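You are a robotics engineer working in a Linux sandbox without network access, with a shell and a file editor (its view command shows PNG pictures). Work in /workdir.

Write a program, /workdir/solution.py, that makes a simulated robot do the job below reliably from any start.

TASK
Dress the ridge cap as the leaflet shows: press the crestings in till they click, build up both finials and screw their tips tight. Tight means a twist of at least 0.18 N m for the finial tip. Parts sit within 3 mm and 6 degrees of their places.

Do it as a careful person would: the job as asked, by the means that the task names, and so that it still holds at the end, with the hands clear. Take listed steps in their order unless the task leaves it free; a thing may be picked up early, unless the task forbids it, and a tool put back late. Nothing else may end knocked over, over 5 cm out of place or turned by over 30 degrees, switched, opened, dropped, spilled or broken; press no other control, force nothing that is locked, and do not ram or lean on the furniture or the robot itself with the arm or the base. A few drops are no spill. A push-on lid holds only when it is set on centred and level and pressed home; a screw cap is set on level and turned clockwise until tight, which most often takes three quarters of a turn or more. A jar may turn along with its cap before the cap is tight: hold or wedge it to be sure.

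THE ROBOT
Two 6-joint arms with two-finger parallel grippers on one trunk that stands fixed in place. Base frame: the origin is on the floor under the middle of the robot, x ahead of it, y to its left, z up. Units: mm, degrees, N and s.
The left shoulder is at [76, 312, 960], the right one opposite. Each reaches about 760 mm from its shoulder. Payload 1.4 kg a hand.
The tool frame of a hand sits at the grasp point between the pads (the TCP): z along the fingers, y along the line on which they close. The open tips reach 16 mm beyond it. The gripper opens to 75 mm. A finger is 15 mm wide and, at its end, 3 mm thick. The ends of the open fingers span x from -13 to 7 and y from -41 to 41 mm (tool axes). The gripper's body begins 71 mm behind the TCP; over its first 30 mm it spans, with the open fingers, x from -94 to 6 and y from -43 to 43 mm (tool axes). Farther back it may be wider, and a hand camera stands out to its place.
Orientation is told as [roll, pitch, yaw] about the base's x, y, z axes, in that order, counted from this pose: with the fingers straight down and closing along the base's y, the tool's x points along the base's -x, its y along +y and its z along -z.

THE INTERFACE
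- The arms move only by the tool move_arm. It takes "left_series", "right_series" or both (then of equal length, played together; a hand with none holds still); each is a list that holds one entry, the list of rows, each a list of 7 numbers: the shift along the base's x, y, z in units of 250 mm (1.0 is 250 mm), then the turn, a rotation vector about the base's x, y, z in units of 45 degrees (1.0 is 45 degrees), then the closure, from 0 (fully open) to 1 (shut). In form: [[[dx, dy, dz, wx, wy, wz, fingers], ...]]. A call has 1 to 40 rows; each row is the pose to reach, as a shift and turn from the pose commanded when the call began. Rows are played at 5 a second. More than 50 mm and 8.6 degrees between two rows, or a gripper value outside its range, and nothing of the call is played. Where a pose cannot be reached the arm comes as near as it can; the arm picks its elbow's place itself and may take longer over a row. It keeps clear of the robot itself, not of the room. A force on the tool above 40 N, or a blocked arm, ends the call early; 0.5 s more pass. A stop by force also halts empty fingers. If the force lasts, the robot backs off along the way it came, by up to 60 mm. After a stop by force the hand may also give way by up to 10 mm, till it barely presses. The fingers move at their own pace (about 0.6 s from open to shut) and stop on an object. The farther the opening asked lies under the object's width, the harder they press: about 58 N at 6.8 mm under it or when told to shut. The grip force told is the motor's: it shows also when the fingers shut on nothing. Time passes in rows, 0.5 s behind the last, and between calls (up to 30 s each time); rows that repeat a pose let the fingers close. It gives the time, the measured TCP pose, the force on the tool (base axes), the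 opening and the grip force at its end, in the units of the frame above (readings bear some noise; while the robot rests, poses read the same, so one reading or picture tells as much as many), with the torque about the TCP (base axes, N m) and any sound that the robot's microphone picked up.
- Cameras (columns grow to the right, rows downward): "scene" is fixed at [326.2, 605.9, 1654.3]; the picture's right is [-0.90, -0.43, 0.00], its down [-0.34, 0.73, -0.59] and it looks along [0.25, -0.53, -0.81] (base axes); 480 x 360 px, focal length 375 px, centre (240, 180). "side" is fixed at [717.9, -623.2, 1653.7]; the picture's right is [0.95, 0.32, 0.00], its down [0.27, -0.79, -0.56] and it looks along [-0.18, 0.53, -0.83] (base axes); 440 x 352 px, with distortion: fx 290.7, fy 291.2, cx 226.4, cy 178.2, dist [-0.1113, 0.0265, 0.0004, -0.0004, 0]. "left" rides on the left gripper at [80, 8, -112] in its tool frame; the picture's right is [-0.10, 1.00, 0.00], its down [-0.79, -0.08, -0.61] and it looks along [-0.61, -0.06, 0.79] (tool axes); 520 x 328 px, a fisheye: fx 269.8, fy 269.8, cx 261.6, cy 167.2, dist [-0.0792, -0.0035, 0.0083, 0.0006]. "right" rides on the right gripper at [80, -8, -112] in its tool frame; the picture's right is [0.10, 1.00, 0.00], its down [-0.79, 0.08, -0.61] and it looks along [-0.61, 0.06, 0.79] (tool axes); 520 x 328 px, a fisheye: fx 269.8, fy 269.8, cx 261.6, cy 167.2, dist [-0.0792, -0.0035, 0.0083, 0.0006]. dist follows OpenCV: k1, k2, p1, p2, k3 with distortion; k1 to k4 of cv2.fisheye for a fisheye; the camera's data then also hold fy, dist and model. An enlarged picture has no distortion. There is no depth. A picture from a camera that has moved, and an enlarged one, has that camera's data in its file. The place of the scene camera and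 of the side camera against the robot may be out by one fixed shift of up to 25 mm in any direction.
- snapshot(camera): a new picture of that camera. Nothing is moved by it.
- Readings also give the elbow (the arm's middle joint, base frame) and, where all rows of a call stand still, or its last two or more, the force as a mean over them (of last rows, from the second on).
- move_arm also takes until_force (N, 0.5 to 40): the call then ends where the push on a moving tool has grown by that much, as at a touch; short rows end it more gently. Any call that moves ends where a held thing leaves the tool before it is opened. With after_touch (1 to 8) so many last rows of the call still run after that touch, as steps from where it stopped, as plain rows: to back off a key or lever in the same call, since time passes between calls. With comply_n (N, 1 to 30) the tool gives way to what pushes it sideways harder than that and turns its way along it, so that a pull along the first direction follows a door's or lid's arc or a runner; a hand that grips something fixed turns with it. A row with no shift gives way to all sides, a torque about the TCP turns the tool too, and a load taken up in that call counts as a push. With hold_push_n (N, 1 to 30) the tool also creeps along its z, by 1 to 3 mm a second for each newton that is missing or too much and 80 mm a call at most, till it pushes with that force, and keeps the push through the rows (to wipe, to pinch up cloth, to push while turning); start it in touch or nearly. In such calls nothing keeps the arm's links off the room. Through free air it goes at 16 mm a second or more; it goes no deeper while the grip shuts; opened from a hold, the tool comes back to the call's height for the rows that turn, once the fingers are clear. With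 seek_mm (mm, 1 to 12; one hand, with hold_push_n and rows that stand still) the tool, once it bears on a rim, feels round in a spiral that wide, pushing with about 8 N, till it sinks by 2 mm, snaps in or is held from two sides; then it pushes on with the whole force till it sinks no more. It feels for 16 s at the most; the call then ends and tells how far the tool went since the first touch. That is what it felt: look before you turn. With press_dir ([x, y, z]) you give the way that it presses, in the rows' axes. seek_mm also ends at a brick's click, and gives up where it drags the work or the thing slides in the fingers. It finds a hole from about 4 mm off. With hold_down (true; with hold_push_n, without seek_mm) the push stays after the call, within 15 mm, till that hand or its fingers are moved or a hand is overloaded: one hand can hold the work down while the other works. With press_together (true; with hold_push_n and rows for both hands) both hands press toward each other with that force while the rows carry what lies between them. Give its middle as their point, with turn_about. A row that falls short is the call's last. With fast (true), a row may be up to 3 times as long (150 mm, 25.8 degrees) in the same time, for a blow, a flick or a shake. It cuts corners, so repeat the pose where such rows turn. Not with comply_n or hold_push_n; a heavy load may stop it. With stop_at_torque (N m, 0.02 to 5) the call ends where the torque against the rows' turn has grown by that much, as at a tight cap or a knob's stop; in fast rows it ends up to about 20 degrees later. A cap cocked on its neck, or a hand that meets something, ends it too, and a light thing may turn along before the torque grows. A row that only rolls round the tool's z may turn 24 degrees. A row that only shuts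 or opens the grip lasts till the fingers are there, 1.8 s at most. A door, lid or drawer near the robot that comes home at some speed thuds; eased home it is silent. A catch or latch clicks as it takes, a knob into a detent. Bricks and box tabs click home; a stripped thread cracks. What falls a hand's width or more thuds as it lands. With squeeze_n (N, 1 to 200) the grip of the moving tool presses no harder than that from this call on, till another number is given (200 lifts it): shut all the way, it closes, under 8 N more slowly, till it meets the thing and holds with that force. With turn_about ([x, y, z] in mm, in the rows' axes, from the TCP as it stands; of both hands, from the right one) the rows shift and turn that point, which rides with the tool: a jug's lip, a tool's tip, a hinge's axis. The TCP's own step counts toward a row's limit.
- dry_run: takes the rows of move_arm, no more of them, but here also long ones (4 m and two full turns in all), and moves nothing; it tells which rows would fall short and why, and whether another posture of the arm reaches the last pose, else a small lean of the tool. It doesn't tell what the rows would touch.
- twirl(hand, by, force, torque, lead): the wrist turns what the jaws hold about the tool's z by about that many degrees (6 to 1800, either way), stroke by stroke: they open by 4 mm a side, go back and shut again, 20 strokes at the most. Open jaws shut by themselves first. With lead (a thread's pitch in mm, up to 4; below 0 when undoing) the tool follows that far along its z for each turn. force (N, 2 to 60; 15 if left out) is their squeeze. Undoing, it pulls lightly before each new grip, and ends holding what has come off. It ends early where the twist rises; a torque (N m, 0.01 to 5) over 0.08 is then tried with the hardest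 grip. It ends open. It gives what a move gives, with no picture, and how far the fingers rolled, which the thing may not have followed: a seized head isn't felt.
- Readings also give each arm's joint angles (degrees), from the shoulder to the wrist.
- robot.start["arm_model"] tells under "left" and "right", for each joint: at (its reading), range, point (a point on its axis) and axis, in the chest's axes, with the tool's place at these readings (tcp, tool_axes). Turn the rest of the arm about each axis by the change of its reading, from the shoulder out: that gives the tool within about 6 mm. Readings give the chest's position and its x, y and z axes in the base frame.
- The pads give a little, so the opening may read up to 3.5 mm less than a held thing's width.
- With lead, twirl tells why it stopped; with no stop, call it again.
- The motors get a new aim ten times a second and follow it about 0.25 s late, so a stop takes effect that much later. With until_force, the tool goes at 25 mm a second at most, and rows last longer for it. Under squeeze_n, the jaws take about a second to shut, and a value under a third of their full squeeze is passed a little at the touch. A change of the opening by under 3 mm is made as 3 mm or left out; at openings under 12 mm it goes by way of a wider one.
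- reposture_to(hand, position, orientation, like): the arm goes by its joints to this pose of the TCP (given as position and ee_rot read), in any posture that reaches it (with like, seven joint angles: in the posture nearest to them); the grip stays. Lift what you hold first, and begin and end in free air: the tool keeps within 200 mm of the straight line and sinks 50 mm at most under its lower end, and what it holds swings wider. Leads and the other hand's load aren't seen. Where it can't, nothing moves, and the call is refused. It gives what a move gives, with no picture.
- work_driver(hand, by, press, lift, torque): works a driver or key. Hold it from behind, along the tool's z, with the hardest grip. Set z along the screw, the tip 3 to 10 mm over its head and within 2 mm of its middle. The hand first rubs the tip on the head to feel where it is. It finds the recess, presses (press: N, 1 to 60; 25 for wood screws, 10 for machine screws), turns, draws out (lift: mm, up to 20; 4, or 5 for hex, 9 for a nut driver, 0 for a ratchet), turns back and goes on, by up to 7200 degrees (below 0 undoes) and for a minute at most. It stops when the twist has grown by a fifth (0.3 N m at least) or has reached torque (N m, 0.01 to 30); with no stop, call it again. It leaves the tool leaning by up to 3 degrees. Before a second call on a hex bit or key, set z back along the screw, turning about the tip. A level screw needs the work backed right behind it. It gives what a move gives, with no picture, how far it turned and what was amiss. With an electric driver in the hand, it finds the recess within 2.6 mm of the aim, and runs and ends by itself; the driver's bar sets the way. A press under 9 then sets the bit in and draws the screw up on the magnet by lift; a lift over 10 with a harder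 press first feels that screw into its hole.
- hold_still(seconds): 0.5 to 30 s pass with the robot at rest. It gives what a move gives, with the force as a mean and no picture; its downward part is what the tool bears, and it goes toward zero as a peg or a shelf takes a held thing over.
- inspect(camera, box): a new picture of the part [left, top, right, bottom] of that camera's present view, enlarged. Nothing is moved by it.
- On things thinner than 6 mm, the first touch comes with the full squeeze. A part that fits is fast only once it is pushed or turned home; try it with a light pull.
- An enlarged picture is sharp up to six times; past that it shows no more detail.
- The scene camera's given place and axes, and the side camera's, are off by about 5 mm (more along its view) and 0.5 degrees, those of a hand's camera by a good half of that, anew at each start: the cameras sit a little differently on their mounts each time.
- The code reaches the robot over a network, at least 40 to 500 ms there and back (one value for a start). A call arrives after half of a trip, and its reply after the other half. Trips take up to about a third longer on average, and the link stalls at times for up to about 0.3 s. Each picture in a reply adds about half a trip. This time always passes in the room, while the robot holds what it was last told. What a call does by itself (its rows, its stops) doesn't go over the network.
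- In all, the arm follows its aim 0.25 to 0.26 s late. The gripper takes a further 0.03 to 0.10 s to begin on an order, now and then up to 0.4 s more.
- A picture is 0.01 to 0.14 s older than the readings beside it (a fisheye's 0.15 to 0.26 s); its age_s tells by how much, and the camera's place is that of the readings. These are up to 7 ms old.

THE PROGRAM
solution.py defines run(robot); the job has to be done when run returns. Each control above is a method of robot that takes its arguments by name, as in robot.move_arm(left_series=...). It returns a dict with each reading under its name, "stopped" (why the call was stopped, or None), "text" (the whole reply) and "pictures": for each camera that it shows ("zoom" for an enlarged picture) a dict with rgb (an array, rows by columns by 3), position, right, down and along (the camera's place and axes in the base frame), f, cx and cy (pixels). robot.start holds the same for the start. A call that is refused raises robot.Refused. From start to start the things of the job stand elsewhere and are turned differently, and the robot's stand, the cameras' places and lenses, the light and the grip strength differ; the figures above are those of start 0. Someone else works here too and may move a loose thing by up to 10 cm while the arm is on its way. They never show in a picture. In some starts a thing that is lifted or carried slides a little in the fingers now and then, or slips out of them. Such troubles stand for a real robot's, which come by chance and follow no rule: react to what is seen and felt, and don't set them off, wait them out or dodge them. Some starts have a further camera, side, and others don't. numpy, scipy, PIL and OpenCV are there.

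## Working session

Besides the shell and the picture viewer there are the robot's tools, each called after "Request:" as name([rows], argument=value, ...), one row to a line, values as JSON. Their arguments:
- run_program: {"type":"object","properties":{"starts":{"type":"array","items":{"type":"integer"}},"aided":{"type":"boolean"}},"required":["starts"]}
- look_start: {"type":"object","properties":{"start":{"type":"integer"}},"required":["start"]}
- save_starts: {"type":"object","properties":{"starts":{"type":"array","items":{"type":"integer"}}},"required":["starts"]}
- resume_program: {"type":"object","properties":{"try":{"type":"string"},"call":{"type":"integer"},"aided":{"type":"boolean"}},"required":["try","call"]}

Start 0 reads:
t: 0.0
left_position: [251.1, 476.1, 965.3]
left_ee_rot: [0.2, 0.8, 0.9]
left_contact_force: [-1.5, -0.7, 0.4]
left_ft_torque: [0.01, 0.0, -0.01]
left_grip_width: 74.9
left_grasp_force: 0.0
left_joint angles: [-36.6, 5.3, 0.0, 102.5, 72.7, 90.6, -35.7]
left_elbow: [96.0, 325.9, 1223.2]
right_position: [273.4, -448.9, 965.7]
right_ee_rot: [0.2, 0.8, -0.9]
right_contact_force: [0.4, 0.2, -0.5]
right_ft_torque: [-0.04, -0.01, 0.02]
right_grip_width: 74.9
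right_grasp_force: 0.1
right_joint angles: [-30.0, 6.4, 0.0, 101.2, 73.1, 90.3, -29.1]
right_elbow: [102.9, -325.2, 1222.1]
chest position: [-0.0, -0.0, 960.1]
chest axes: [[1.0, -0.0002, 0.0], [0.0002, 1.0, 0.0], [0.0, 0.0, 1.0]]
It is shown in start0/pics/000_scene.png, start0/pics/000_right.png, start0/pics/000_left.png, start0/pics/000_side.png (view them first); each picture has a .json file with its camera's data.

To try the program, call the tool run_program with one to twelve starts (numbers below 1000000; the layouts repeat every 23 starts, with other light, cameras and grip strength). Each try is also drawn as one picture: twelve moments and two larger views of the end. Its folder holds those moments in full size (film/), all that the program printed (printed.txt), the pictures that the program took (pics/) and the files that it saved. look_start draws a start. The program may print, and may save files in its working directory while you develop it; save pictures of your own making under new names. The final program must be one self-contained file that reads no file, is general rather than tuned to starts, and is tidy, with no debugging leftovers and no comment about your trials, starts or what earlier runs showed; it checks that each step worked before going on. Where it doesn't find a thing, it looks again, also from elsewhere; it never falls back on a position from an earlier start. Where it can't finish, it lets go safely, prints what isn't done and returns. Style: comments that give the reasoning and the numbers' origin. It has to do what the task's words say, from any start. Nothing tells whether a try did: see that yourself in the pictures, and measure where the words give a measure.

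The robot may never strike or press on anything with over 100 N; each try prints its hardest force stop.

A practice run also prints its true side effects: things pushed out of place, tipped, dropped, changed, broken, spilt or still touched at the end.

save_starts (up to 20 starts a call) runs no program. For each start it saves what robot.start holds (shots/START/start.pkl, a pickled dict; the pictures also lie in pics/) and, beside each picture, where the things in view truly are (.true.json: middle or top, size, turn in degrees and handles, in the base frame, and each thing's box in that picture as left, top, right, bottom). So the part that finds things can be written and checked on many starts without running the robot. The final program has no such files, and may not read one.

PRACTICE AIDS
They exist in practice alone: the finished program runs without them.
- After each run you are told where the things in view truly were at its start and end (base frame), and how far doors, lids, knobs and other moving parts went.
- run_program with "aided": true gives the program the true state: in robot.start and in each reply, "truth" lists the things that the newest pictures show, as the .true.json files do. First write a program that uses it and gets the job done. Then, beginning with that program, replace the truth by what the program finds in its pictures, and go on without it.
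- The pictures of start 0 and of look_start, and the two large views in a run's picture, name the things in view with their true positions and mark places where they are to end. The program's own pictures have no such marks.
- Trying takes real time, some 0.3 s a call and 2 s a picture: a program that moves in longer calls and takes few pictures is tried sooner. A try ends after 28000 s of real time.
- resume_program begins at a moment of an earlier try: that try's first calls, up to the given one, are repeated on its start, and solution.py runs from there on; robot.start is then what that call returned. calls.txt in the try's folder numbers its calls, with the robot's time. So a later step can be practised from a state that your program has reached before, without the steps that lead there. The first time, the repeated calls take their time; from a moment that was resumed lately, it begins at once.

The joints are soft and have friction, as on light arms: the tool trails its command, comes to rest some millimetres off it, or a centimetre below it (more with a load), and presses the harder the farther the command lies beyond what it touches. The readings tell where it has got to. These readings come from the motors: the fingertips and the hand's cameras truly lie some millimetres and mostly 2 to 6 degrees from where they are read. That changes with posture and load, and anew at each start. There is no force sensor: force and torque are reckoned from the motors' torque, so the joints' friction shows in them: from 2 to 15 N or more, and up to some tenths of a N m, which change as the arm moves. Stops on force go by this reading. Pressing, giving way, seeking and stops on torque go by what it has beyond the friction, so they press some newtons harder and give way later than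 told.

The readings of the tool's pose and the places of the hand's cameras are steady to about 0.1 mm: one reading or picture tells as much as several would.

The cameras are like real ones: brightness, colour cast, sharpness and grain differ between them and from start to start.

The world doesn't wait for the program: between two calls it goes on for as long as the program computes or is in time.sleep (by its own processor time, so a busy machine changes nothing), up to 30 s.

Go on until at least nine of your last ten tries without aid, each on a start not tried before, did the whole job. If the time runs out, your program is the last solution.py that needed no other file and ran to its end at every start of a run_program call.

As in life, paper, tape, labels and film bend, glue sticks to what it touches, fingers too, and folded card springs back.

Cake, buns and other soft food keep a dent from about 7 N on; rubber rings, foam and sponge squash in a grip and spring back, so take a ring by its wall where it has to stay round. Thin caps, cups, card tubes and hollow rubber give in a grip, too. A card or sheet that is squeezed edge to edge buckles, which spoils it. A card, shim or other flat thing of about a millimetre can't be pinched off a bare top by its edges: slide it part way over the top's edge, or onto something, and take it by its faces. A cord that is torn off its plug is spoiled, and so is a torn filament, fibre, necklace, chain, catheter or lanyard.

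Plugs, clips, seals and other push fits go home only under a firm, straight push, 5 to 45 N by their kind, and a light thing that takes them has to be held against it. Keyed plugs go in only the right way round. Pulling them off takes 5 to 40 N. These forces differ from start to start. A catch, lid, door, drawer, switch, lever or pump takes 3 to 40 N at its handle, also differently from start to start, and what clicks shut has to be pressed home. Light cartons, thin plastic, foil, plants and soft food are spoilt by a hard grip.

```bash
cd /workdir; ls -laR . | head -50; cat start0/pics/*.json; nproc; free -g; python3 -c "import cv2, scipy, numpy; print(cv2.__version__, scipy.__version__, numpy.__version__)"; pip list 2>/dev/null
```

```text
.:
total 16
drwxr-xr-x  4 agent agent 4096 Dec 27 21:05 .
drwxr-xr-x 22 root  root  4096 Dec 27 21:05 ..
drwxr-xr-x  2 agent agent 4096 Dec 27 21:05 pics
drwxr-xr-x  3 agent agent 4096 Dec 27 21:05 start0

./pics:
total 8
drwxr-xr-x 2 agent agent 4096 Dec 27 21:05 .
drwxr-xr-x 4 agent agent 4096 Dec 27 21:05 ..

./start0:
total 12
drwxr-xr-x 3 agent agent 4096 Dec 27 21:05 .
drwxr-xr-x 4 agent agent 4096 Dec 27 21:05 ..
drwxr-xr-x 2 agent agent 4096 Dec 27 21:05 pics

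./start0/pics:
total 1060
drwxr-xr-x 2 agent agent   4096 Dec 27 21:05 .
drwxr-xr-x 3 agent agent   4096 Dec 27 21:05 ..
-rw-r--r-- 1 agent agent    273 Jan  1  1970 000_left.json
-rw-r--r-- 1 agent agent 244372 Jan  1  1970 000_left.png
-rw-r--r-- 1 agent agent    273 Jan  1  1970 000_right.json
-rw-r--r-- 1 agent agent 246029 Jan  1  1970 000_right.png
-rw-r--r-- 1 agent agent    196 Jan  1  1970 000_scene.json
-rw-r--r-- 1 agent agent 304408 Jan  1  1970 000_scene.png
-rw-r--r-- 1 agent agent    275 Jan  1  1970 000_side.json
-rw-r--r-- 1 agent agent 255928 Jan  1  1970 000_side.png
{"position": [172.7, 482.5, 1078.3], "right": [0.0825, 0.9966, 0.0033], "down": [0.7965, -0.0679, 0.6007], "along": [0.599, -0.0469, -0.7995], "f": 269.8, "cx": 261.6, "cy": 167.2, "fy": 269.8, "dist": [-0.0792, -0.0035, 0.0083, 0.0006], "model": "fisheye", "age_s": 0.185}{"position": [195.7, -455.8, 1078.4], "right": [-0.082, 0.9966, 0.0049], "down": [0.7967, 0.0626, 0.6012], "along": [0.5988, 0.0532, -0.7991], "f": 269.8, "cx": 261.6, "cy": 167.2, "fy": 269.8, "dist": [-0.0792, -0.0035, 0.0083, 0.0006], "model": "fisheye", "age_s": 0.189}{"position": [326.2, 605.9, 1654.3], "right": [-0.9048, -0.4258, 0.0], "down": [-0.3447, 0.7325, -0.587], "along": [0.2499, -0.5312, -0.8096], "f": 374.8, "cx": 240.0, "cy": 180.0, "age_s": 0.104}{"position": [717.9, -623.2, 1653.7], "right": [0.9467, 0.3222, 0.0], "down": [0.2676, -0.7863, -0.5569], "along": [-0.1794, 0.5272, -0.8306], "f": 290.7, "cx": 226.4, "cy": 178.2, "fy": 291.2, "dist": [-0.1113, 0.0265, 0.0004, -0.0004, 0], "model": "radial", "age_s": 0.059}2
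               total        used        free      shared  buff/cache   available
Mem:               3           0           3           0           0           3
Swap:              0           0           0
4.12.0 1.16.1 2.3.5
```

View /workdir/start0/pics/000_scene.png

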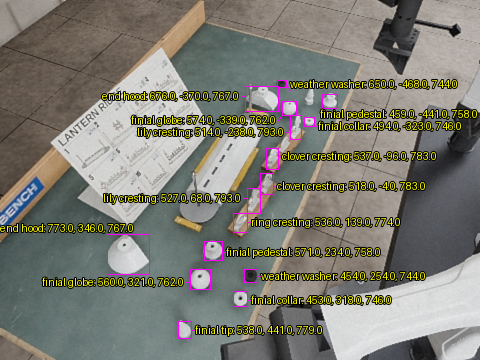

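View /workdir/start0/pics/000_right.png

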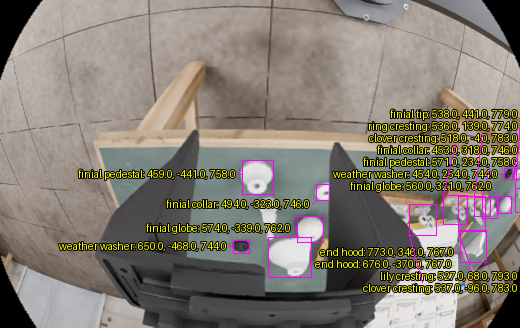

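View /workdir/start0/pics/000_left.png

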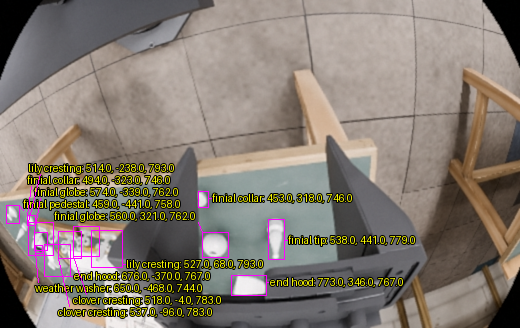

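View /workdir/start0/pics/000_side.png

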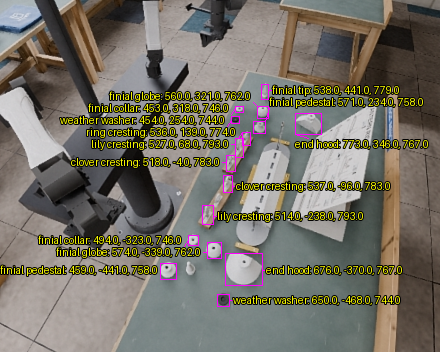

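Request:
save_starts(starts=[0,1,2,3,4,5,6,7,8,9,10,11])

```text
shots/0: start.pkl, pics/000_scene.true.json, pics/000_right.true.json, pics/000_left.true.json, pics/000_side.true.json
shots/1: start.pkl, pics/000_scene.true.json, pics/000_right.true.json, pics/000_left.true.json, pics/000_side.true.json
shots/2: start.pkl, pics/000_scene.true.json, pics/000_right.true.json, pics/000_left.true.json, pics/000_side.true.json
shots/3: start.pkl, pics/000_scene.true.json, pics/000_right.true.json, pics/000_left.true.json, pics/000_side.true.json
shots/4: start.pkl, pics/000_scene.true.json, pics/000_right.true.json, pics/000_left.true.json, pics/000_side.true.json
shots/5: start.pkl, pics/000_scene.true.json, pics/000_right.true.json, pics/000_left.true.json, pics/000_side.true.json
shots/6: start.pkl, pics/000_scene.true.json, pics/000_right.true.json, pics/000_left.true.json, pics/000_side.true.json
shots/7: start.pkl, pics/000_scene.true.json, pics/000_right.true.json, pics/000_left.true.json, pics/000_side.true.json
shots/8: start.pkl, pics/000_scene.true.json, pics/000_right.true.json, pics/000_left.true.json, pics/000_side.true.json
shots/9: start.pkl, pics/000_scene.true.json, pics/000_right.true.json, pics/000_left.true.json, pics/000_side.true.json
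shots/10: start.pkl, pics/000_scene.true.json, pics/000_right.true.json, pics/000_left.true.json, pics/000_side.true.json
shots/11: start.pkl, pics/000_scene.true.json, pics/000_right.true.json, pics/000_left.true.json, pics/000_side.true.json
```

```bash
cd /workdir; cat > solution.py <<'EOF'
import numpy as np, pickle
from PIL import Image
def run(robot):
    print({k:v for k,v in robot.start.items() if k not in ('pictures',)})
    for cam, boxes in (('scene',[[40,40,220,220],[50,60,140,150],[110,50,200,140],[70,120,160,210],[120,110,210,200],[170,110,290,240],[220,100,320,240],[240,70,350,150],[100,220,270,350]]),('side',[[280,100,400,250],[190,110,310,270]])):
        for b in boxes:
            r=robot.inspect(camera=cam, box=b)
            print(r['text'])
            print({k:v for k,v in r['pictures']['zoom'].items() if k!='rgb'}, r['pictures']['zoom']['rgb'].shape)
EOF
```

```text
(no output)
```

Request:
run_program(starts=[0], aided=true)

```text
start 0: the program ran to its end; ended at 3 s after 11 calls; force stops 0; side effects: none; picture: runs/002_start0/film.png
truly, at the start (base frame, mm): end hood middle [773.0, 346.0, 767.0], turned 68.0 degrees; weather washer middle [454.0, 254.0, 744.0], turned 76.0 degrees; finial pedestal middle [571.0, 234.0, 758.0], turned 84.0 degrees; finial globe middle [560.0, 321.0, 762.0], turned 56.0 degrees; finial collar middle [453.0, 318.0, 746.0], turned 77.0 degrees; end hood middle [676.0, -370.0, 767.0], turned -94.0 degrees; weather washer middle [650.0, -468.0, 744.0], turned -98.0 degrees; finial pedestal middle [459.0, -441.0, 758.0], turned -117.0 degrees; finial globe middle [574.0, -339.0, 762.0], turned -76.0 degrees; finial collar middle [494.0, -323.0, 746.0], turned -77.0 degrees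; lily cresting middle [527.0, 68.0, 793.0], turned -97.0 degrees; clover cresting middle [518.0, -4.0, 783.0], turned -97.0 degrees; ring cresting middle [536.0, 139.0, 774.0], turned -97.0 degrees; finial tip middle [538.0, 441.0, 779.0], turned -117.0 degrees; lily cresting middle [514.0, -238.0, 793.0], turned -99.0 degrees; clover cresting middle [537.0, -96.0, 783.0], turned -99.0 degrees
truly, at the end (base frame, mm): end hood middle [773.0, 346.0, 767.0], turned 68.0 degrees; weather washer middle [454.0, 254.0, 744.0], turned 76.0 degrees; finial pedestal middle [571.0, 234.0, 758.0], turned 84.0 degrees; finial globe middle [560.0, 321.0, 762.0], turned 56.0 degrees; finial collar middle [453.0, 318.0, 746.0], turned 77.0 degrees; end hood middle [676.0, -370.0, 767.0], turned -94.0 degrees; weather washer middle [650.0, -468.0, 744.0], turned -98.0 degrees; finial pedestal middle [459.0, -441.0, 758.0], turned -117.0 degrees; finial globe middle [574.0, -339.0, 762.0], turned -76.0 degrees; finial collar middle [494.0, -323.0, 746.0], turned -77.0 degrees; lily cresting middle [527.0, 68.0, 793.0], turned -97.0 degrees; clover cresting middle [518.0, -4.0, 783.0], turned -97.0 degrees; ring cresting middle [536.0, 139.0, 774.0], turned -97.0 degrees; finial tip middle [538.0, 441.0, 779.0], turned -117.0 degrees; lily cresting middle [514.0, -238.0, 793.0], turned -99.0 degrees; clover cresting middle [537.0, -96.0, 783.0], turned -99.0 degrees
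 array([-0.3447,  0.7325, -0.587 ]), 'along': array([ 0.2499, -0.5312, -0.8096]), 'f': 1499.1, 'cx': 580.0, 'cy': 520.0, 'age_s': 0.052} (360, 480, 3)
4.00 times; it has an f, cx and cy of its own
{'position': array([ 326.2,  605.9, 1654.3]), 'right': array([-0.9048, -0.4258,  0.    ]), 'down': array([-0.3447,  0.7325, -0.587 ]), 'along': array([ 0.2499, -0.5312, -0.8096]), 'f': 1499.1, 'cx': 740.0, 'cy': 240.0, 'age_s': 0.085} (360, 480, 3)
4.00 times; it has an f, cx and cy of its own
{'position': array([ 326.2,  605.9, 1654.3]), 'right': array([-0.9048, -0.4258,  0.    ]), 'down': array([-0.3447,  0.7325, -0.587 ]), 'along': array([ 0.2499, -0.5312, -0.8096]), 'f': 1499.1, 'cx': 540.0, 'cy': 280.0, 'age_s': 0.071} (360, 480, 3)
2.77 times; it has an f, cx and cy of its own
{'position': array([ 326.2,  605.9, 1654.3]), 'right': array([-0.9048, -0.4258,  0.    ]), 'down': array([-0.3447,  0.7325, -0.587 ]), 'along': array([ 0.2499, -0.5312, -0.8096]), 'f': 1037.8, 'cx': 267.7, 'cy': 193.8, 'age_s': 0.104} (360, 480, 3)
2.57 times; it has an f, cx and cy of its own
{'position': array([ 326.2,  605.9, 1654.3]), 'right': array([-0.9048, -0.4258,  0.    ]), 'down': array([-0.3447,  0.7325, -0.587 ]), 'along': array([ 0.2499, -0.5312, -0.8096]), 'f': 963.7, 'cx': 162.9, 'cy': 205.7, 'age_s': 0.08} (360, 480, 3)
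4.36 times; it has an f, cx and cy of its own
{'position': array([ 326.2,  605.9, 1654.3]), 'right': array([-0.9048, -0.4258,  0.    ]), 'down': array([-0.3447,  0.7325, -0.587 ]), 'along': array([ 0.2499, -0.5312, -0.8096]), 'f': 1635.4, 'cx': 0.0, 'cy': 485.5, 'age_s': 0.056} (360, 480, 3)
2.77 times; it has an f, cx and cy of its own
{'position': array([ 326.2,  605.9, 1654.3]), 'right': array([-0.9048, -0.4258,  0.    ]), 'down': array([-0.3447,  0.7325, -0.587 ]), 'along': array([ 0.2499, -0.5312, -0.8096]), 'f': 1037.8, 'cx': 392.3, 'cy': -110.8, 'age_s': 0.089} (360, 480, 3)
2.23 times; it has an f, cx and cy of its own
{'position': array([ 717.9, -623.2, 1653.7]), 'right': array([0.9467, 0.3222, 0.    ]), 'down': array([ 0.2676, -0.7863, -0.5569]), 'along': array([-0.1794,  0.5272, -0.8306]), 'f': 649.1, 'cx': -43.7, 'cy': 183.1, 'age_s': 0.097} (351, 440, 3)
2.16 times; it has an f, cx and cy of its own
{'position': array([ 717.9, -623.2, 1653.7]), 'right': array([0.9467, 0.3222, 0.    ]), 'down': array([ 0.2676, -0.7863, -0.5569]), 'along': array([-0.1794,  0.5272, -0.8306]), 'f': 626.6, 'cx': 167.7, 'cy': 149.1, 'age_s': 0.073} (351, 440, 3)
```

```bash
cd /workdir; ls -R runs | head -80; head -c 9000 runs/002_start0/printed.txt; cat shots/0/pics/000_scene.true.json
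```

```text
runs:
002_start0

runs/002_start0:
calls.txt
film
film.png
pics
printed.txt
solution.py

runs/002_start0/film:
00_0s.png
01_0s.png
02_0s.png
03_0s.png
04_0s.png
05_0s.png
06_3s.png
07_3s.png
08_3s.png
09_3s.png
10_3s.png
11_3s.png

runs/002_start0/pics:
000_left.json
000_left.png
000_right.json
000_right.png
000_scene.json
000_scene.png
000_side.json
000_side.png
001_zoom.json
001_zoom.png
002_zoom.json
002_zoom.png
003_zoom.json
003_zoom.png
004_zoom.json
004_zoom.png
005_zoom.json
005_zoom.png
006_zoom.json
006_zoom.png
007_zoom.json
007_zoom.png
008_zoom.json
008_zoom.png
009_zoom.json
009_zoom.png
010_zoom.json
010_zoom.png
011_zoom.json
011_zoom.png
{'stopped': None, 'text': 't: 0.0\nleft_position: [251.1, 476.1, 965.3]\nleft_ee_rot: [0.2, 0.8, 0.9]\nleft_contact_force: [-1.5, -0.7, 0.4]\nleft_ft_torque: [0.01, 0.0, -0.01]\nleft_grip_width: 74.9\nleft_grasp_force: 0.0\nleft_joint angles: [-36.6, 5.3, 0.0, 102.5, 72.7, 90.6, -35.7]\nleft_elbow: [96.0, 325.9, 1223.2]\nright_position: [273.4, -448.9, 965.7]\nright_ee_rot: [0.2, 0.8, -0.9]\nright_contact_force: [0.4, 0.2, -0.5]\nright_ft_torque: [-0.04, -0.01, 0.02]\nright_grip_width: 74.9\nright_grasp_force: 0.1\nright_joint angles: [-30.0, 6.4, 0.0, 101.2, 73.1, 90.3, -29.1]\nright_elbow: [102.9, -325.2, 1222.1]\nchest position: [-0.0, -0.0, 960.1]\nchest axes: [[1.0, -0.0002, 0.0], [0.0002, 1.0, 0.0], [0.0, 0.0, 1.0]]', 't': 0.0, 'left_position': [251.1, 476.1, 965.3], 'left_ee_rot': [0.2, 0.8, 0.9], 'left_contact_force': [-1.5, -0.7, 0.4], 'left_ft_torque': [0.01, 0.0, -0.01], 'left_grip_width': 74.9, 'left_grasp_force': 0.0, 'left_joint angles': [-36.6, 5.3, 0.0, 102.5, 72.7, 90.6, -35.7], 'left_elbow': [96.0, 325.9, 1223.2], 'right_position': [273.4, -448.9, 965.7], 'right_ee_rot': [0.2, 0.8, -0.9], 'right_contact_force':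 [0.4, 0.2, -0.5], 'right_ft_torque': [-0.04, -0.01, 0.02], 'right_grip_width': 74.9, 'right_grasp_force': 0.1, 'right_joint angles': [-30.0, 6.4, 0.0, 101.2, 73.1, 90.3, -29.1], 'right_elbow': [102.9, -325.2, 1222.1], 'chest position': [-0.0, -0.0, 960.1], 'chest axes': [[1.0, -0.0002, 0.0], [0.0002, 1.0, 0.0], [0.0, 0.0, 1.0]], 'truth': [{'name': 'end hood', 'centre': [773.0, 346.0, 767.0], 'size': [80.0, 110.0, 54.0], 'yaw': 68.0, 'tilt': 0, 'foot_top_z': [740.0, 794.0]}, {'name': 'weather washer', 'centre': [454.0, 254.0, 744.0], 'size': [34.0, 34.0, 8.0], 'yaw': 76.0, 'tilt': 0, 'foot_top_z': [740.0, 748.0]}, {'name': 'finial pedestal', 'centre': [571.0, 234.0, 758.0], 'size': [48.0, 48.0, 36.0], 'yaw': 84.0, 'tilt': 0, 'foot_top_z': [740.0, 776.0]}, {'name': 'finial globe', 'centre': [560.0, 321.0, 762.0], 'size': [47.0, 47.0, 44.0], 'yaw': 56.0, 'tilt': 0, 'foot_top_z': [740.0, 784.0]}, {'name': 'finial collar', 'centre': [453.0, 318.0, 746.0], 'size': [34.0, 34.0, 12.0], 'yaw': 77.0, 'tilt': 0, 'foot_top_z': [740.0, 752.0]}, {'name': 'end hood', 'centre': [676.0, -370.0, 767.0], 'size': [80.0, 110.0, 54.0], 'yaw': -94.0, 'tilt': 0, 'foot_top_z': [740.0, 794.0]}, {'name': 'weather washer', 'centre': [650.0, -468.0, 744.0], 'size': [34.0, 34.0, 8.0], 'yaw': -98.0, 'tilt': 0, 'foot_top_z': [740.0, 748.0]}, {'name': 'finial pedestal', 'centre': [459.0, -441.0, 758.0], 'size': [48.0, 48.0, 36.0], 'yaw': -117.0, 'tilt': 0, 'foot_top_z': [740.0, 776.0]}, {'name': 'finial globe', 'centre': [574.0, -339.0, 762.0], 'size': [47.0, 47.0, 44.0], 'yaw': -76.0, 'tilt': 0, 'foot_top_z': [740.0, 784.0]}, {'name': 'finial collar', 'centre': [494.0, -323.0, 746.0], 'size': [34.0, 34.0, 12.0], 'yaw': -77.0, 'tilt': 0, 'foot_top_z': [740.0, 752.0]}, {'name': 'lily cresting', 'centre':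 [527.0, 68.0, 793.0], 'size': [48.0, 14.0, 94.0], 'yaw': -97.0, 'tilt': 0, 'foot_top_z': [746.0, 840.0]}, {'name': 'clover cresting', 'centre': [518.0, -4.0, 783.0], 'size': [48.0, 14.0, 75.0], 'yaw': -97.0, 'tilt': 0, 'foot_top_z': [746.0, 821.0]}, {'name': 'ring cresting', 'centre': [536.0, 139.0, 774.0], 'size': [48.0, 14.0, 55.0], 'yaw': -97.0, 'tilt': 0, 'foot_top_z': [746.0, 801.0]}, {'name': 'finial tip', 'centre': [538.0, 441.0, 779.0], 'size': [28.0, 28.0, 79.0], 'yaw': -117.0, 'tilt': 0, 'foot_top_z': [740.0, 819.0]}, {'name': 'lily cresting', 'centre': [514.0, -238.0, 793.0], 'size': [48.0, 14.0, 94.0], 'yaw': -99.0, 'tilt': 0, 'foot_top_z': [746.0, 840.0]}, {'name': 'clover cresting', 'centre': [537.0, -96.0, 783.0], 'size': [48.0, 14.0, 75.0], 'yaw': -99.0, 'tilt': 0, 'foot_top_z': [746.0, 821.0]}], 'arm_model': {'left': {'at': [-36.6, 5.3, 0.0, 102.52, 72.66, 90.65, -35.69], 'range': [[-148.0, 173.0], [-88.0, 118.0], [0.0, 0.0], [2.0, 175.0], [-88.0, 88.0], [2.0, 178.0], [-118.0, 118.0]], 'point': [[60.0, 300.0, -40.9], [76.1, 311.9, 0.0], [76.1, 311.9, 0.0], [95.7, 326.5, 262.9], [297.6, 476.5, 245.0], [328.8, 499.7, 170.7], [296.7, 476.3, 135.7]], 'axis': [[0.0, 0.0, -1.0], [-0.5963, 0.8028, 0.0], [0.0, 0.0, 0.0], [-0.5963, 0.8028, 0.0], [-0.5963, 0.8028, 0.0], [0.8028, 0.5963, -0.0085], [0.0136, -0.004, 0.9999]], 'slides': [False, False, False, False, False, False, False], 'tcp': [250.9, 476.1, 5.3], 'tool_axes': [[-0.9998, -0.0159, 0.0135], [-0.0158, 0.9999, 0.0042], [-0.0136, 0.004, -0.9999]]}, 'right': {'at': [-29.97, 6.42, 0.0, 101.24, 73.14, 90.26, -29.11], 'range': [[-148.0, 173.0], [-88.0, 118.0], [0.0, 0.0], [2.0, 175.0], [-88.0, 88.0], [2.0, 178.0], [-118.0, 118.0]], 'point': [[60.0, -300.0, -40.9], [77.3, -310.0, 0.0], [77.3, -310.0, 0.0], [102.9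, -324.7, 262.3], [320.9, -450.4, 245.2], [354.2, -469.7, 170.7], [319.5, -449.8, 135.9]], 'axis': [[0.0, 0.0, 1.0], [0.4996, 0.8663, 0.0], [0.0, 0.0, 0.0], [0.4996, 0.8663, 0.0], [0.4996, 0.8663, 0.0], [-0.8662, 0.4996, 0.014], [-0.0143, 0.0031, -0.9999]], 'slides': [False, False, False, False, False, False, False], 'tcp': [273.6, -448.8, 5.6], 'tool_axes': [[-0.9998, 0.015, 0.0144], [0.0151, 0.9999, 0.0029], [-0.0143, 0.0031, -0.9999]]}}}
2.00 times; it has an f, cx and cy of its own
{'position': array([ 326.2,  605.9, 1654.3]), 'right': array([-0.9048, -0.4258,  0.    ]), 'down': array([-0.3447,  0.7325, -0.587 ]), 'along': array([ 0.2499, -0.5312, -0.8096]), 'f': 749.6, 'cx': 460.0, 'cy': 280.0, 'age_s': 0.1} (360, 480, 3)
4.00 times; it has an f, cx and cy of its own
{'position': array([ 326.2,  605.9, 1654.3]), 'right': array([-0.9048, -0.4258,  0.    ]), 'down': array([-0.3447,  0.7325, -0.587 ]), 'along': array([ 0.2499, -0.5312, -0.8096]), 'f': 1499.1, 'cx': 820.0, 'cy': 480.0, 'age_s': 0.076} (360, 480, 3)
4.00 times; it has an f, cx and cy of its own
{'position': array([ 326.2,  605.9, 1654.3]), 'right': array([-0.9048, -0.4258,  0.    ]), 'down': array([-0.3447,  0.7325, -0.587 ]), 'along': array([ 0.2499, -0.5312, -0.8096]), 'f': 1499.1, 'cx': 580.0, 'cy': 520.0, 'age_s': 0.052} (360, 480, 3)
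4.00 times; it has an f, cx and cy of its own
{'position': array([ 326.2,  605.9, 1654.3]), 'right': array([-0.9048, -0.4258,  0.    ]), 'down': array([-0.3447,  0.7325, -0.587 ]), 'along': array([ 0.2499, -0.5312, -0.8096]), 'f': 1499.1, 'cx': 740.0, 'cy': 240.0, 'age_s': 0.085} (360, 480, 3)
4.00 times; it has an f, cx and cy of its own
{'position': array([ 326.2,  605.9, 1654.3]), 'right': array([-0.9048, -0.4258,  0.    ]), 'down': array([-0.3447,  0.7325, -0.587 ]), 'along': array([ 0.2499, -0.5312, -0.8096]), 'f': 1499.1, 'cx': 540.0, 'cy': 280.0, 'age_s': 0.071} (360, 480, 3)
2.77 times; it has an f, cx and cy of its own
{'position': array([ 326.2,  605.9, 1654.3]), 'right': array([-0.9048, -0.4258,  0.    ]), 'down': array([-0.3447,  0.7325, -0.587 ]), 'along': array([ 0.2499, -0.5312, -0.8096]), 'f': 1037.8, 'cx': 267.7, 'cy': 193.8, 'age_s': 0.104} (360, 480, 3)
2.57 times; it has an f, cx and cy of its own
{'position': array([ 326.2,  605.9, 1654.3]), 'right': array([-0.9048, -0.4258,  0.    ]), 'down': array([-0.3447,  0.7325, -0.587 ]), 'along': array([ 0.2499, -0.5312, -0.8096]), 'f': 963.7, 'cx': 162.9, 'cy': 205.7, 'age_s': 0.08} (360, 480, 3)
4.36 times; it has an f, cx and cy of its own
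{'position': array([ 326.2,  605.9, 1654.3]), 'right': array([-0.9048, -0.4258,  0.    ]), 'down': array([-0.3447,  0.7325, -0.587 ]), 'along': array([ 0.2499, -0.5312, -0.8096]), 'f': 1635.4, 'cx': 0.0, 'cy': 485.5, 'age_s': 0.056} (360, 480, 3)
2.77 times; it has an f, cx and cy of its own
{'position': array([ 326.2,  605.9, 1654.3]), 'right': array([-0.9048, -0.4258,  0.    ]), 'down': array([-0.3447,  0.7325, -0.587 ]), 'along': array([ 0.2499, -0.5312, -0.8096]), 'f': 1037.8, 'cx': 392.3, 'cy': -110.8, 'age_s': 0.089} (360, 480, 3)
2.23 times; it has an f, cx and cy of its own
{'position': array([ 717.9, -623.2, 1653.7]), 'right': array([0.9467, 0.3222, 0.    ]), 'down': array([ 0.2676, -0.7863, -0.5569]), 'along': array([-0.1794,  0.5272, -0.8306]), 'f': 649.1, 'cx': -43.7, 'cy': 183.1, 'age_s': 0.097} (351, 440, 3)
2.16 times; it has an f, cx and cy of its own
{'position': array([ 717.9, -623.2, 1653.7]), 'right': array([0.9467, 0.3222, 0.    ]), 'down': array([ 0.2676, -0.7863, -0.5569]), 'along': array([-0.1794,  0.5272, -0.8306]), 'f': 626.6, 'cx': 167.7, 'cy': 149.1, 'age_s': 0.073} (351, 440, 3)
{"time_s": 0.0, "things": [{"name": "end hood", "centre": [773.0, 346.0, 767.0], "size": [80.0, 110.0, 54.0], "yaw": 68.0, "tilt": 0, "foot_top_z": [740.0, 794.0], "box": [107, 234, 149, 274]}, {"name": "weather washer", "centre": [454.0, 254.0, 744.0], "size": [34.0, 34.0, 8.0], "yaw": 76.0, "tilt": 0, "foot_top_z": [740.0, 748.0], "box": [244, 269, 257, 282]}, {"name": "finial pedestal", "centre": [571.0, 234.0, 758.0], "size": [48.0, 48.0, 36.0], "yaw": 84.0, "tilt": 0, "foot_top_z": [740.0, 776.0], "box": [204, 241, 222, 260]}, {"name": "finial globe", "centre": [560.0, 321.0, 762.0], "size": [47.0, 47.0, 44.0], "yaw": 56.0, "tilt": 0, "foot_top_z": [740.0, 784.0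], "box": [190, 269, 210, 289]}, {"name": "finial collar", "centre": [453.0, 318.0, 746.0], "size": [34.0, 34.0, 12.0], "yaw": 77.0, "tilt": 0, "foot_top_z": [740.0, 752.0], "box": [233, 291, 247, 306]}, {"name": "end hood", "centre": [676.0, -370.0, 767.0], "size": [80.0, 110.0, 54.0], "yaw": -94.0, "tilt": 0, "foot_top_z": [740.0, 794.0], "box": [245, 86, 278, 111]}, {"name": "weather washer", "centre": [650.0, -468.0, 744.0], "size": [34.0, 34.0, 8.0], "yaw": -98.0, "tilt": 0, "foot_top_z": [740.0, 748.0], "box": [277, 80, 286, 87]}, {"name": "finial pedestal", "centre": [459.0, -441.0, 758.0], "size": [48.0, 48.0, 36.0], "yaw": -117.0, "tilt": 0, "foot_top_z": [740.0, 776.0], "box": [322, 94, 337, 108]}, {"name": "finial globe", "centre": [574.0, -339.0, 762.0], "size": [47.0, 47.0, 44.0], "yaw": -76.0, "tilt": 0, "foot_top_z": [740.0, 784.0], "box": [282, 101, 296, 115]}, {"name": "finial collar", "centre": [494.0, -323.0, 746.0], "size": [34.0, 34.0, 12.0], "yaw": -77.0, "tilt": 0, "foot_top_z": [740.0, 752.0], "box": [304, 117, 314, 126]}, {"name": "lily cresting", "centre": [527.0, 68.0, 793.0], "size": [48.0, 14.0, 94.0], "yaw": -97.0, "tilt": 0, "foot_top_z": [746.0, 840.0], "box": [247, 188, 260, 213]}, {"name": "clover cresting", "centre": [518.0, -4.0, 783.0], "size": [48.0, 14.0, 75.0], "yaw": -97.0, "tilt": 0, "foot_top_z": [746.0, 821.0], "box": [260, 173, 273, 194]}, {"name": "ring cresting", "centre": [536.0, 139.0, 774.0], "size": [48.0, 14.0, 55.0], "yaw": -97.0, "tilt": 0, "foot_top_z": [746.0, 801.0], "box": [233, 213, 247, 232]}, {"name": "finial tip", "centre": [538.0, 441.0, 779.0], "size": [28.0, 28.0, 79.0], "yaw": -117.0, "tilt": 0, "foot_top_z": [740.0, 819.0], "box": [178, 321, 191, 338]}, {"name": "lily cresting", "centre": [514.0, -238.0,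 793.0], "size": [48.0, 14.0, 94.0], "yaw": -99.0, "tilt": 0, "foot_top_z": [746.0, 840.0], "box": [290, 115, 301, 139]}, {"name": "clover cresting", "centre": [537.0, -96.0, 783.0], "size": [48.0, 14.0, 75.0], "yaw": -99.0, "tilt": 0, "foot_top_z": [746.0, 821.0], "box": [266, 148, 278, 169]}]}
```

View /workdir/runs/002_start0/film.png

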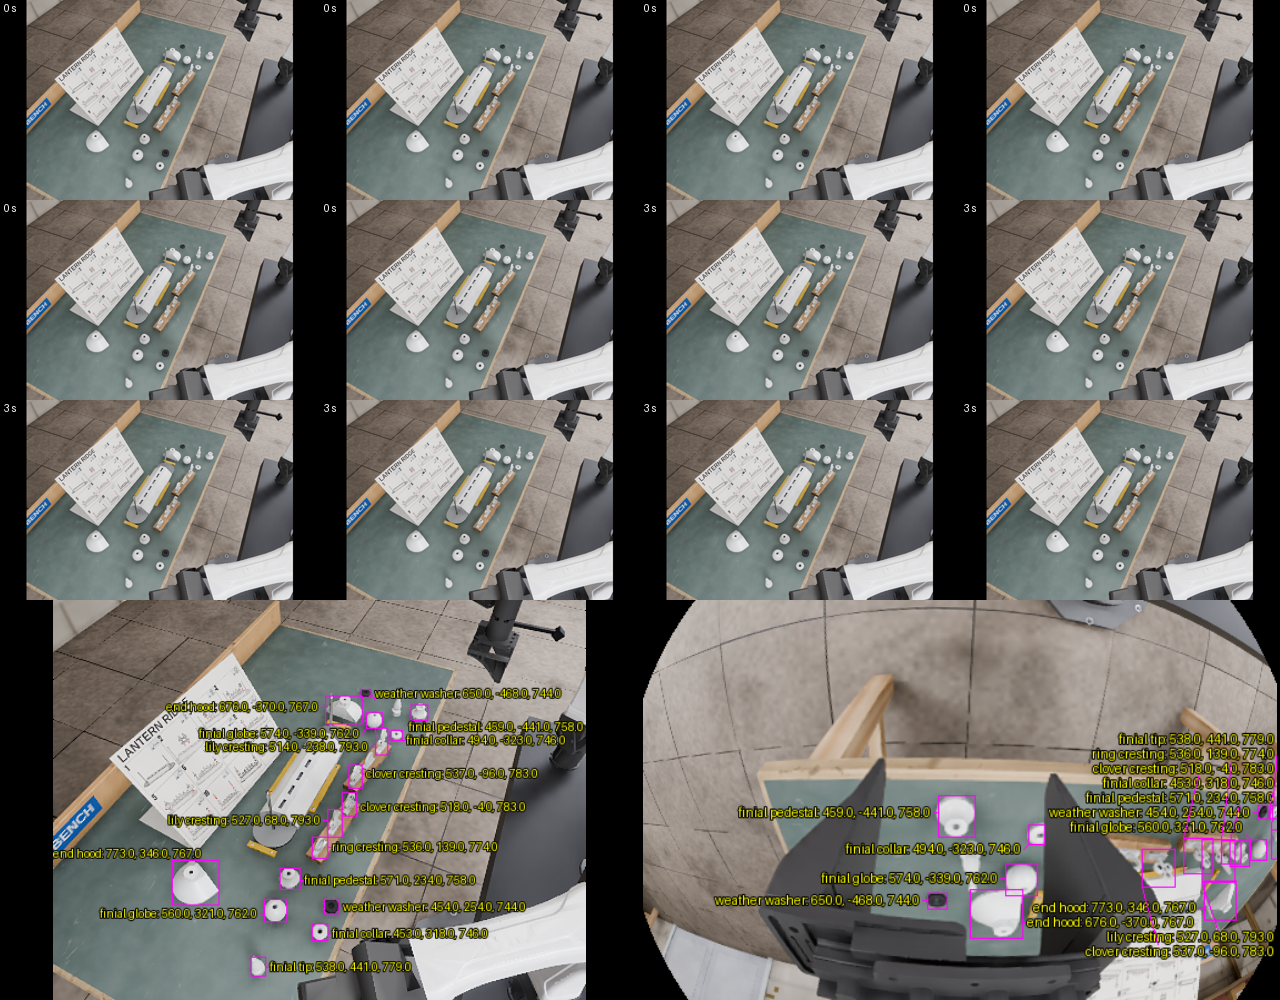

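```bash
cd /workdir; mkdir -p tools v; cat > tools/mont.py <<'EOF'
import sys, cv2, numpy as np
def mont(files, out, cols=2, scale=1.0, label=True):
    ims=[]
    for f in files:
        im=cv2.imread(f) if isinstance(f,str) else f
        if scale!=1: im=cv2.resize(im,None,fx=scale,fy=scale,interpolation=cv2.INTER_CUBIC if scale>1 else cv2.INTER_AREA)
        if label and isinstance(f,str):
            im=im.copy(); cv2.putText(im,'/'.join(f.split('/')[-3:]).replace('pics/','').replace('.png',''),(3,12),0,0.4,(0,255,255),1)
        ims.append(im)
    h=max(i.shape[0] for i in ims); w=max(i.shape[1] for i in ims)
    rows=(len(ims)+cols-1)//cols
    o=np.zeros((rows*h,cols*w,3),np.uint8)
    for k,i in enumerate(ims):
        o[k//cols*h:k//cols*h+i.shape[0],k%cols*w:k%cols*w+i.shape[1]]=i
    cv2.imwrite(out,o)
if __name__=='__main__':
    mont(sys.argv[4:],sys.argv[1],int(sys.argv[2]),float(sys.argv[3]))
EOF
P=runs/002_start0/pics; python3 tools/mont.py v/a.png 2 1.6 $P/002_zoom.png $P/003_zoom.png $P/004_zoom.png $P/005_zoom.png; python3 tools/mont.py v/b.png 3 1.2 $P/00[16789]_zoom.png $P/011_zoom.png
```

```text
(no output)
```

View /workdir/v/a.png

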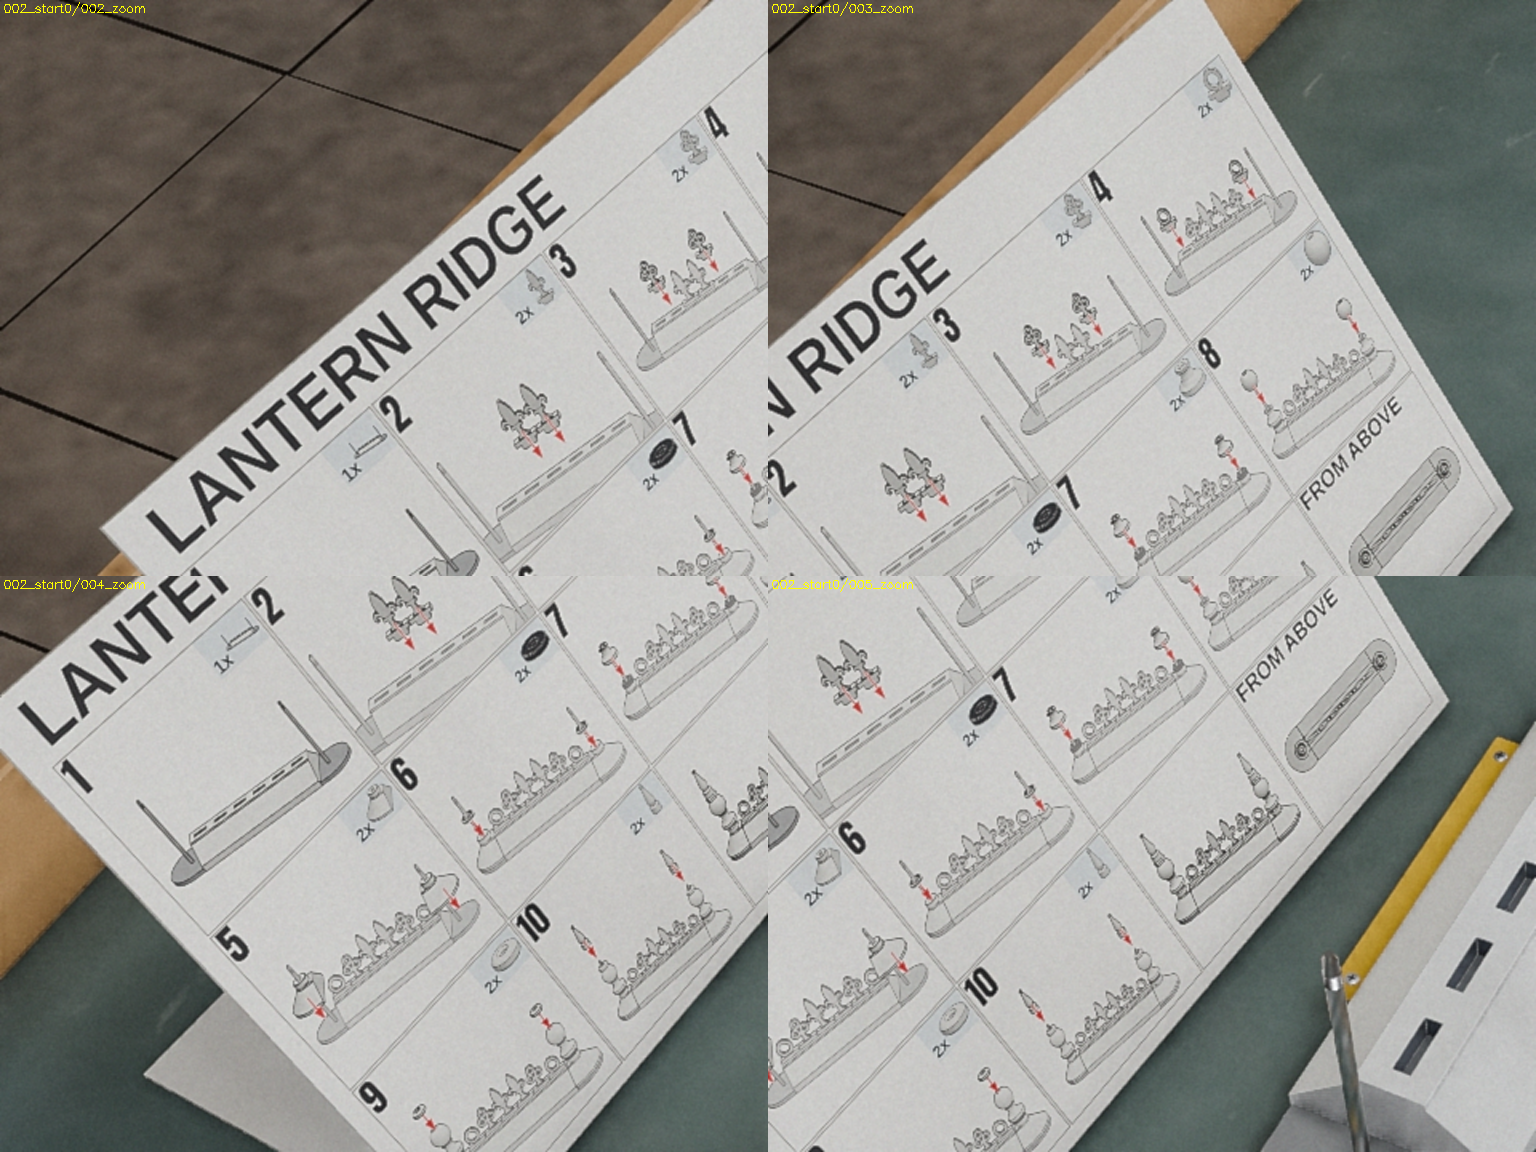

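View /workdir/v/b.png

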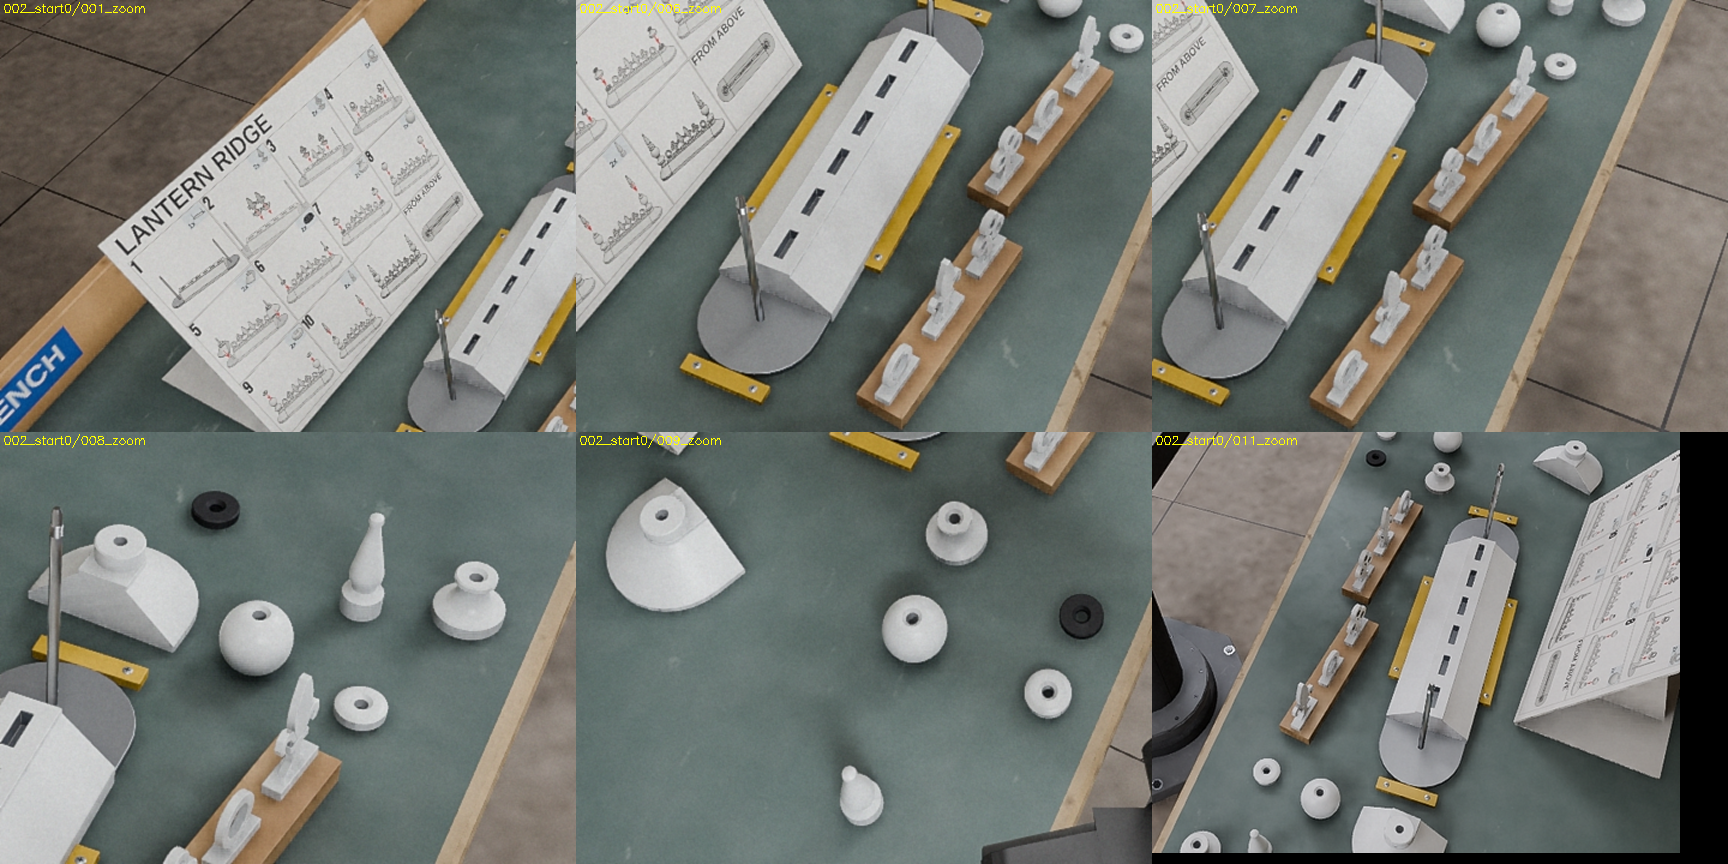

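```bash
cd /workdir; python3 tools/mont.py v/a.png 4 1.0 $(for i in 0 1 2 3 4 5 6 7 8 9 10 11; do echo shots/$i/pics/000_scene.png; done); for i in 0 1 2 3 4 5 6 7 8 9 10 11; do ls shots/$i/pics/*.png | tr '\n' ' '; echo; cat shots/$i/pics/000_scene.json; echo; done
```

```text
shots/0/pics/000_left.png shots/0/pics/000_right.png shots/0/pics/000_scene.png shots/0/pics/000_side.png 
{"position": [326.2, 605.9, 1654.3], "right": [-0.9048, -0.4258, 0.0], "down": [-0.3447, 0.7325, -0.587], "along": [0.2499, -0.5312, -0.8096], "f": 374.8, "cx": 240.0, "cy": 180.0, "age_s": 0.104}
shots/1/pics/000_left.png shots/1/pics/000_right.png shots/1/pics/000_scene.png shots/1/pics/000_side.png 
{"position": [507.0, 745.3, 1570.0], "right": [-0.9953, -0.0968, 0.0], "down": [-0.0717, 0.7371, -0.672], "along": [0.065, -0.6688, -0.7406], "f": 373.8, "cx": 240.0, "cy": 180.0, "age_s": 0.093}
shots/2/pics/000_left.png shots/2/pics/000_right.png shots/2/pics/000_scene.png shots/2/pics/000_side.png 
{"position": [1159.4, -598.1, 1430.6], "right": [0.6205, 0.7842, 0.0], "down": [0.4838, -0.3828, -0.787], "along": [-0.6172, 0.4883, -0.6169], "f": 397.0, "cx": 240.0, "cy": 180.0, "age_s": 0.053}
shots/3/pics/000_left.png shots/3/pics/000_right.png shots/3/pics/000_scene.png shots/3/pics/000_side.png 
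{"position": [168.4, -776.8, 1900.9], "right": [0.8728, -0.4881, 0.0], "down": [-0.3868, -0.6917, -0.6099], "along": [0.2977, 0.5323, -0.7925], "f": 459.6, "cx": 240.0, "cy": 180.0, "age_s": 0.092}
shots/4/pics/000_left.png shots/4/pics/000_right.png shots/4/pics/000_scene.png shots/4/pics/000_side.png 
{"position": [815.9, 792.2, 1501.1], "right": [-0.8971, 0.4417, 0.0], "down": [0.2832, 0.5752, -0.7674], "along": [-0.339, -0.6885, -0.6412], "f": 411.3, "cx": 240.0, "cy": 180.0, "age_s": 0.097}
shots/5/pics/000_left.png shots/5/pics/000_right.png shots/5/pics/000_scene.png shots/5/pics/000_side.png 
{"position": [477.7, -870.1, 1400.4], "right": [0.9938, -0.111, 0.0], "down": [-0.0691, -0.6181, -0.7831], "along": [0.0869, 0.7782, -0.6219], "f": 376.3, "cx": 240.0, "cy": 180.0, "age_s": 0.019}
shots/6/pics/000_left.png shots/6/pics/000_right.png shots/6/pics/000_scene.png shots/6/pics/000_side.png 
{"position": [404.4, 745.5, 1544.8], "right": [-0.9739, -0.2272, 0.0], "down": [-0.1647, 0.7062, -0.6886], "along": [0.1564, -0.6706, -0.7251], "f": 390.3, "cx": 240.0, "cy": 180.0, "age_s": 0.04}
shots/7/pics/000_left.png shots/7/pics/000_right.png shots/7/pics/000_scene.png shots/7/pics/000_side.png 
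{"position": [378.0, 713.4, 1566.5], "right": [-0.9358, -0.3524, 0.0], "down": [-0.2539, 0.6741, -0.6936], "along": [0.2445, -0.6491, -0.7203], "f": 386.8, "cx": 240.0, "cy": 180.0, "age_s": 0.021}
shots/8/pics/000_left.png shots/8/pics/000_right.png shots/8/pics/000_scene.png shots/8/pics/000_side.png 
{"position": [525.9, -777.2, 1565.6], "right": [0.9927, -0.1205, 0.0], "down": [-0.0874, -0.7197, -0.6888], "along": [0.083, 0.6838, -0.725], "f": 383.0, "cx": 240.0, "cy": 180.0, "age_s": 0.043}
shots/9/pics/000_left.png shots/9/pics/000_right.png shots/9/pics/000_scene.png shots/9/pics/000_side.png 
{"position": [357.7, -771.4, 1550.0], "right": [0.9399, -0.3414, 0.0], "down": [-0.2459, -0.677, -0.6937], "along": [0.2368, 0.652, -0.7203], "f": 354.0, "cx": 240.0, "cy": 180.0, "age_s": 0.109}
shots/10/pics/000_left.png shots/10/pics/000_right.png shots/10/pics/000_scene.png shots/10/pics/000_side.png 
{"position": [293.8, 526.9, 1722.6], "right": [-0.8842, -0.4671, 0.0], "down": [-0.4005, 0.7581, -0.5147], "along": [0.2404, -0.4551, -0.8574], "f": 388.9, "cx": 240.0, "cy": 180.0, "age_s": 0.055}
shots/11/pics/000_left.png shots/11/pics/000_right.png shots/11/pics/000_scene.png shots/11/pics/000_side.png 
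{"position": [326.0, -665.3, 1633.3], "right": [0.9314, -0.364, 0.0], "down": [-0.2853, -0.73, -0.6211], "along": [0.2261, 0.5785, -0.7837], "f": 343.0, "cx": 240.0, "cy": 180.0, "age_s": 0.056}
```

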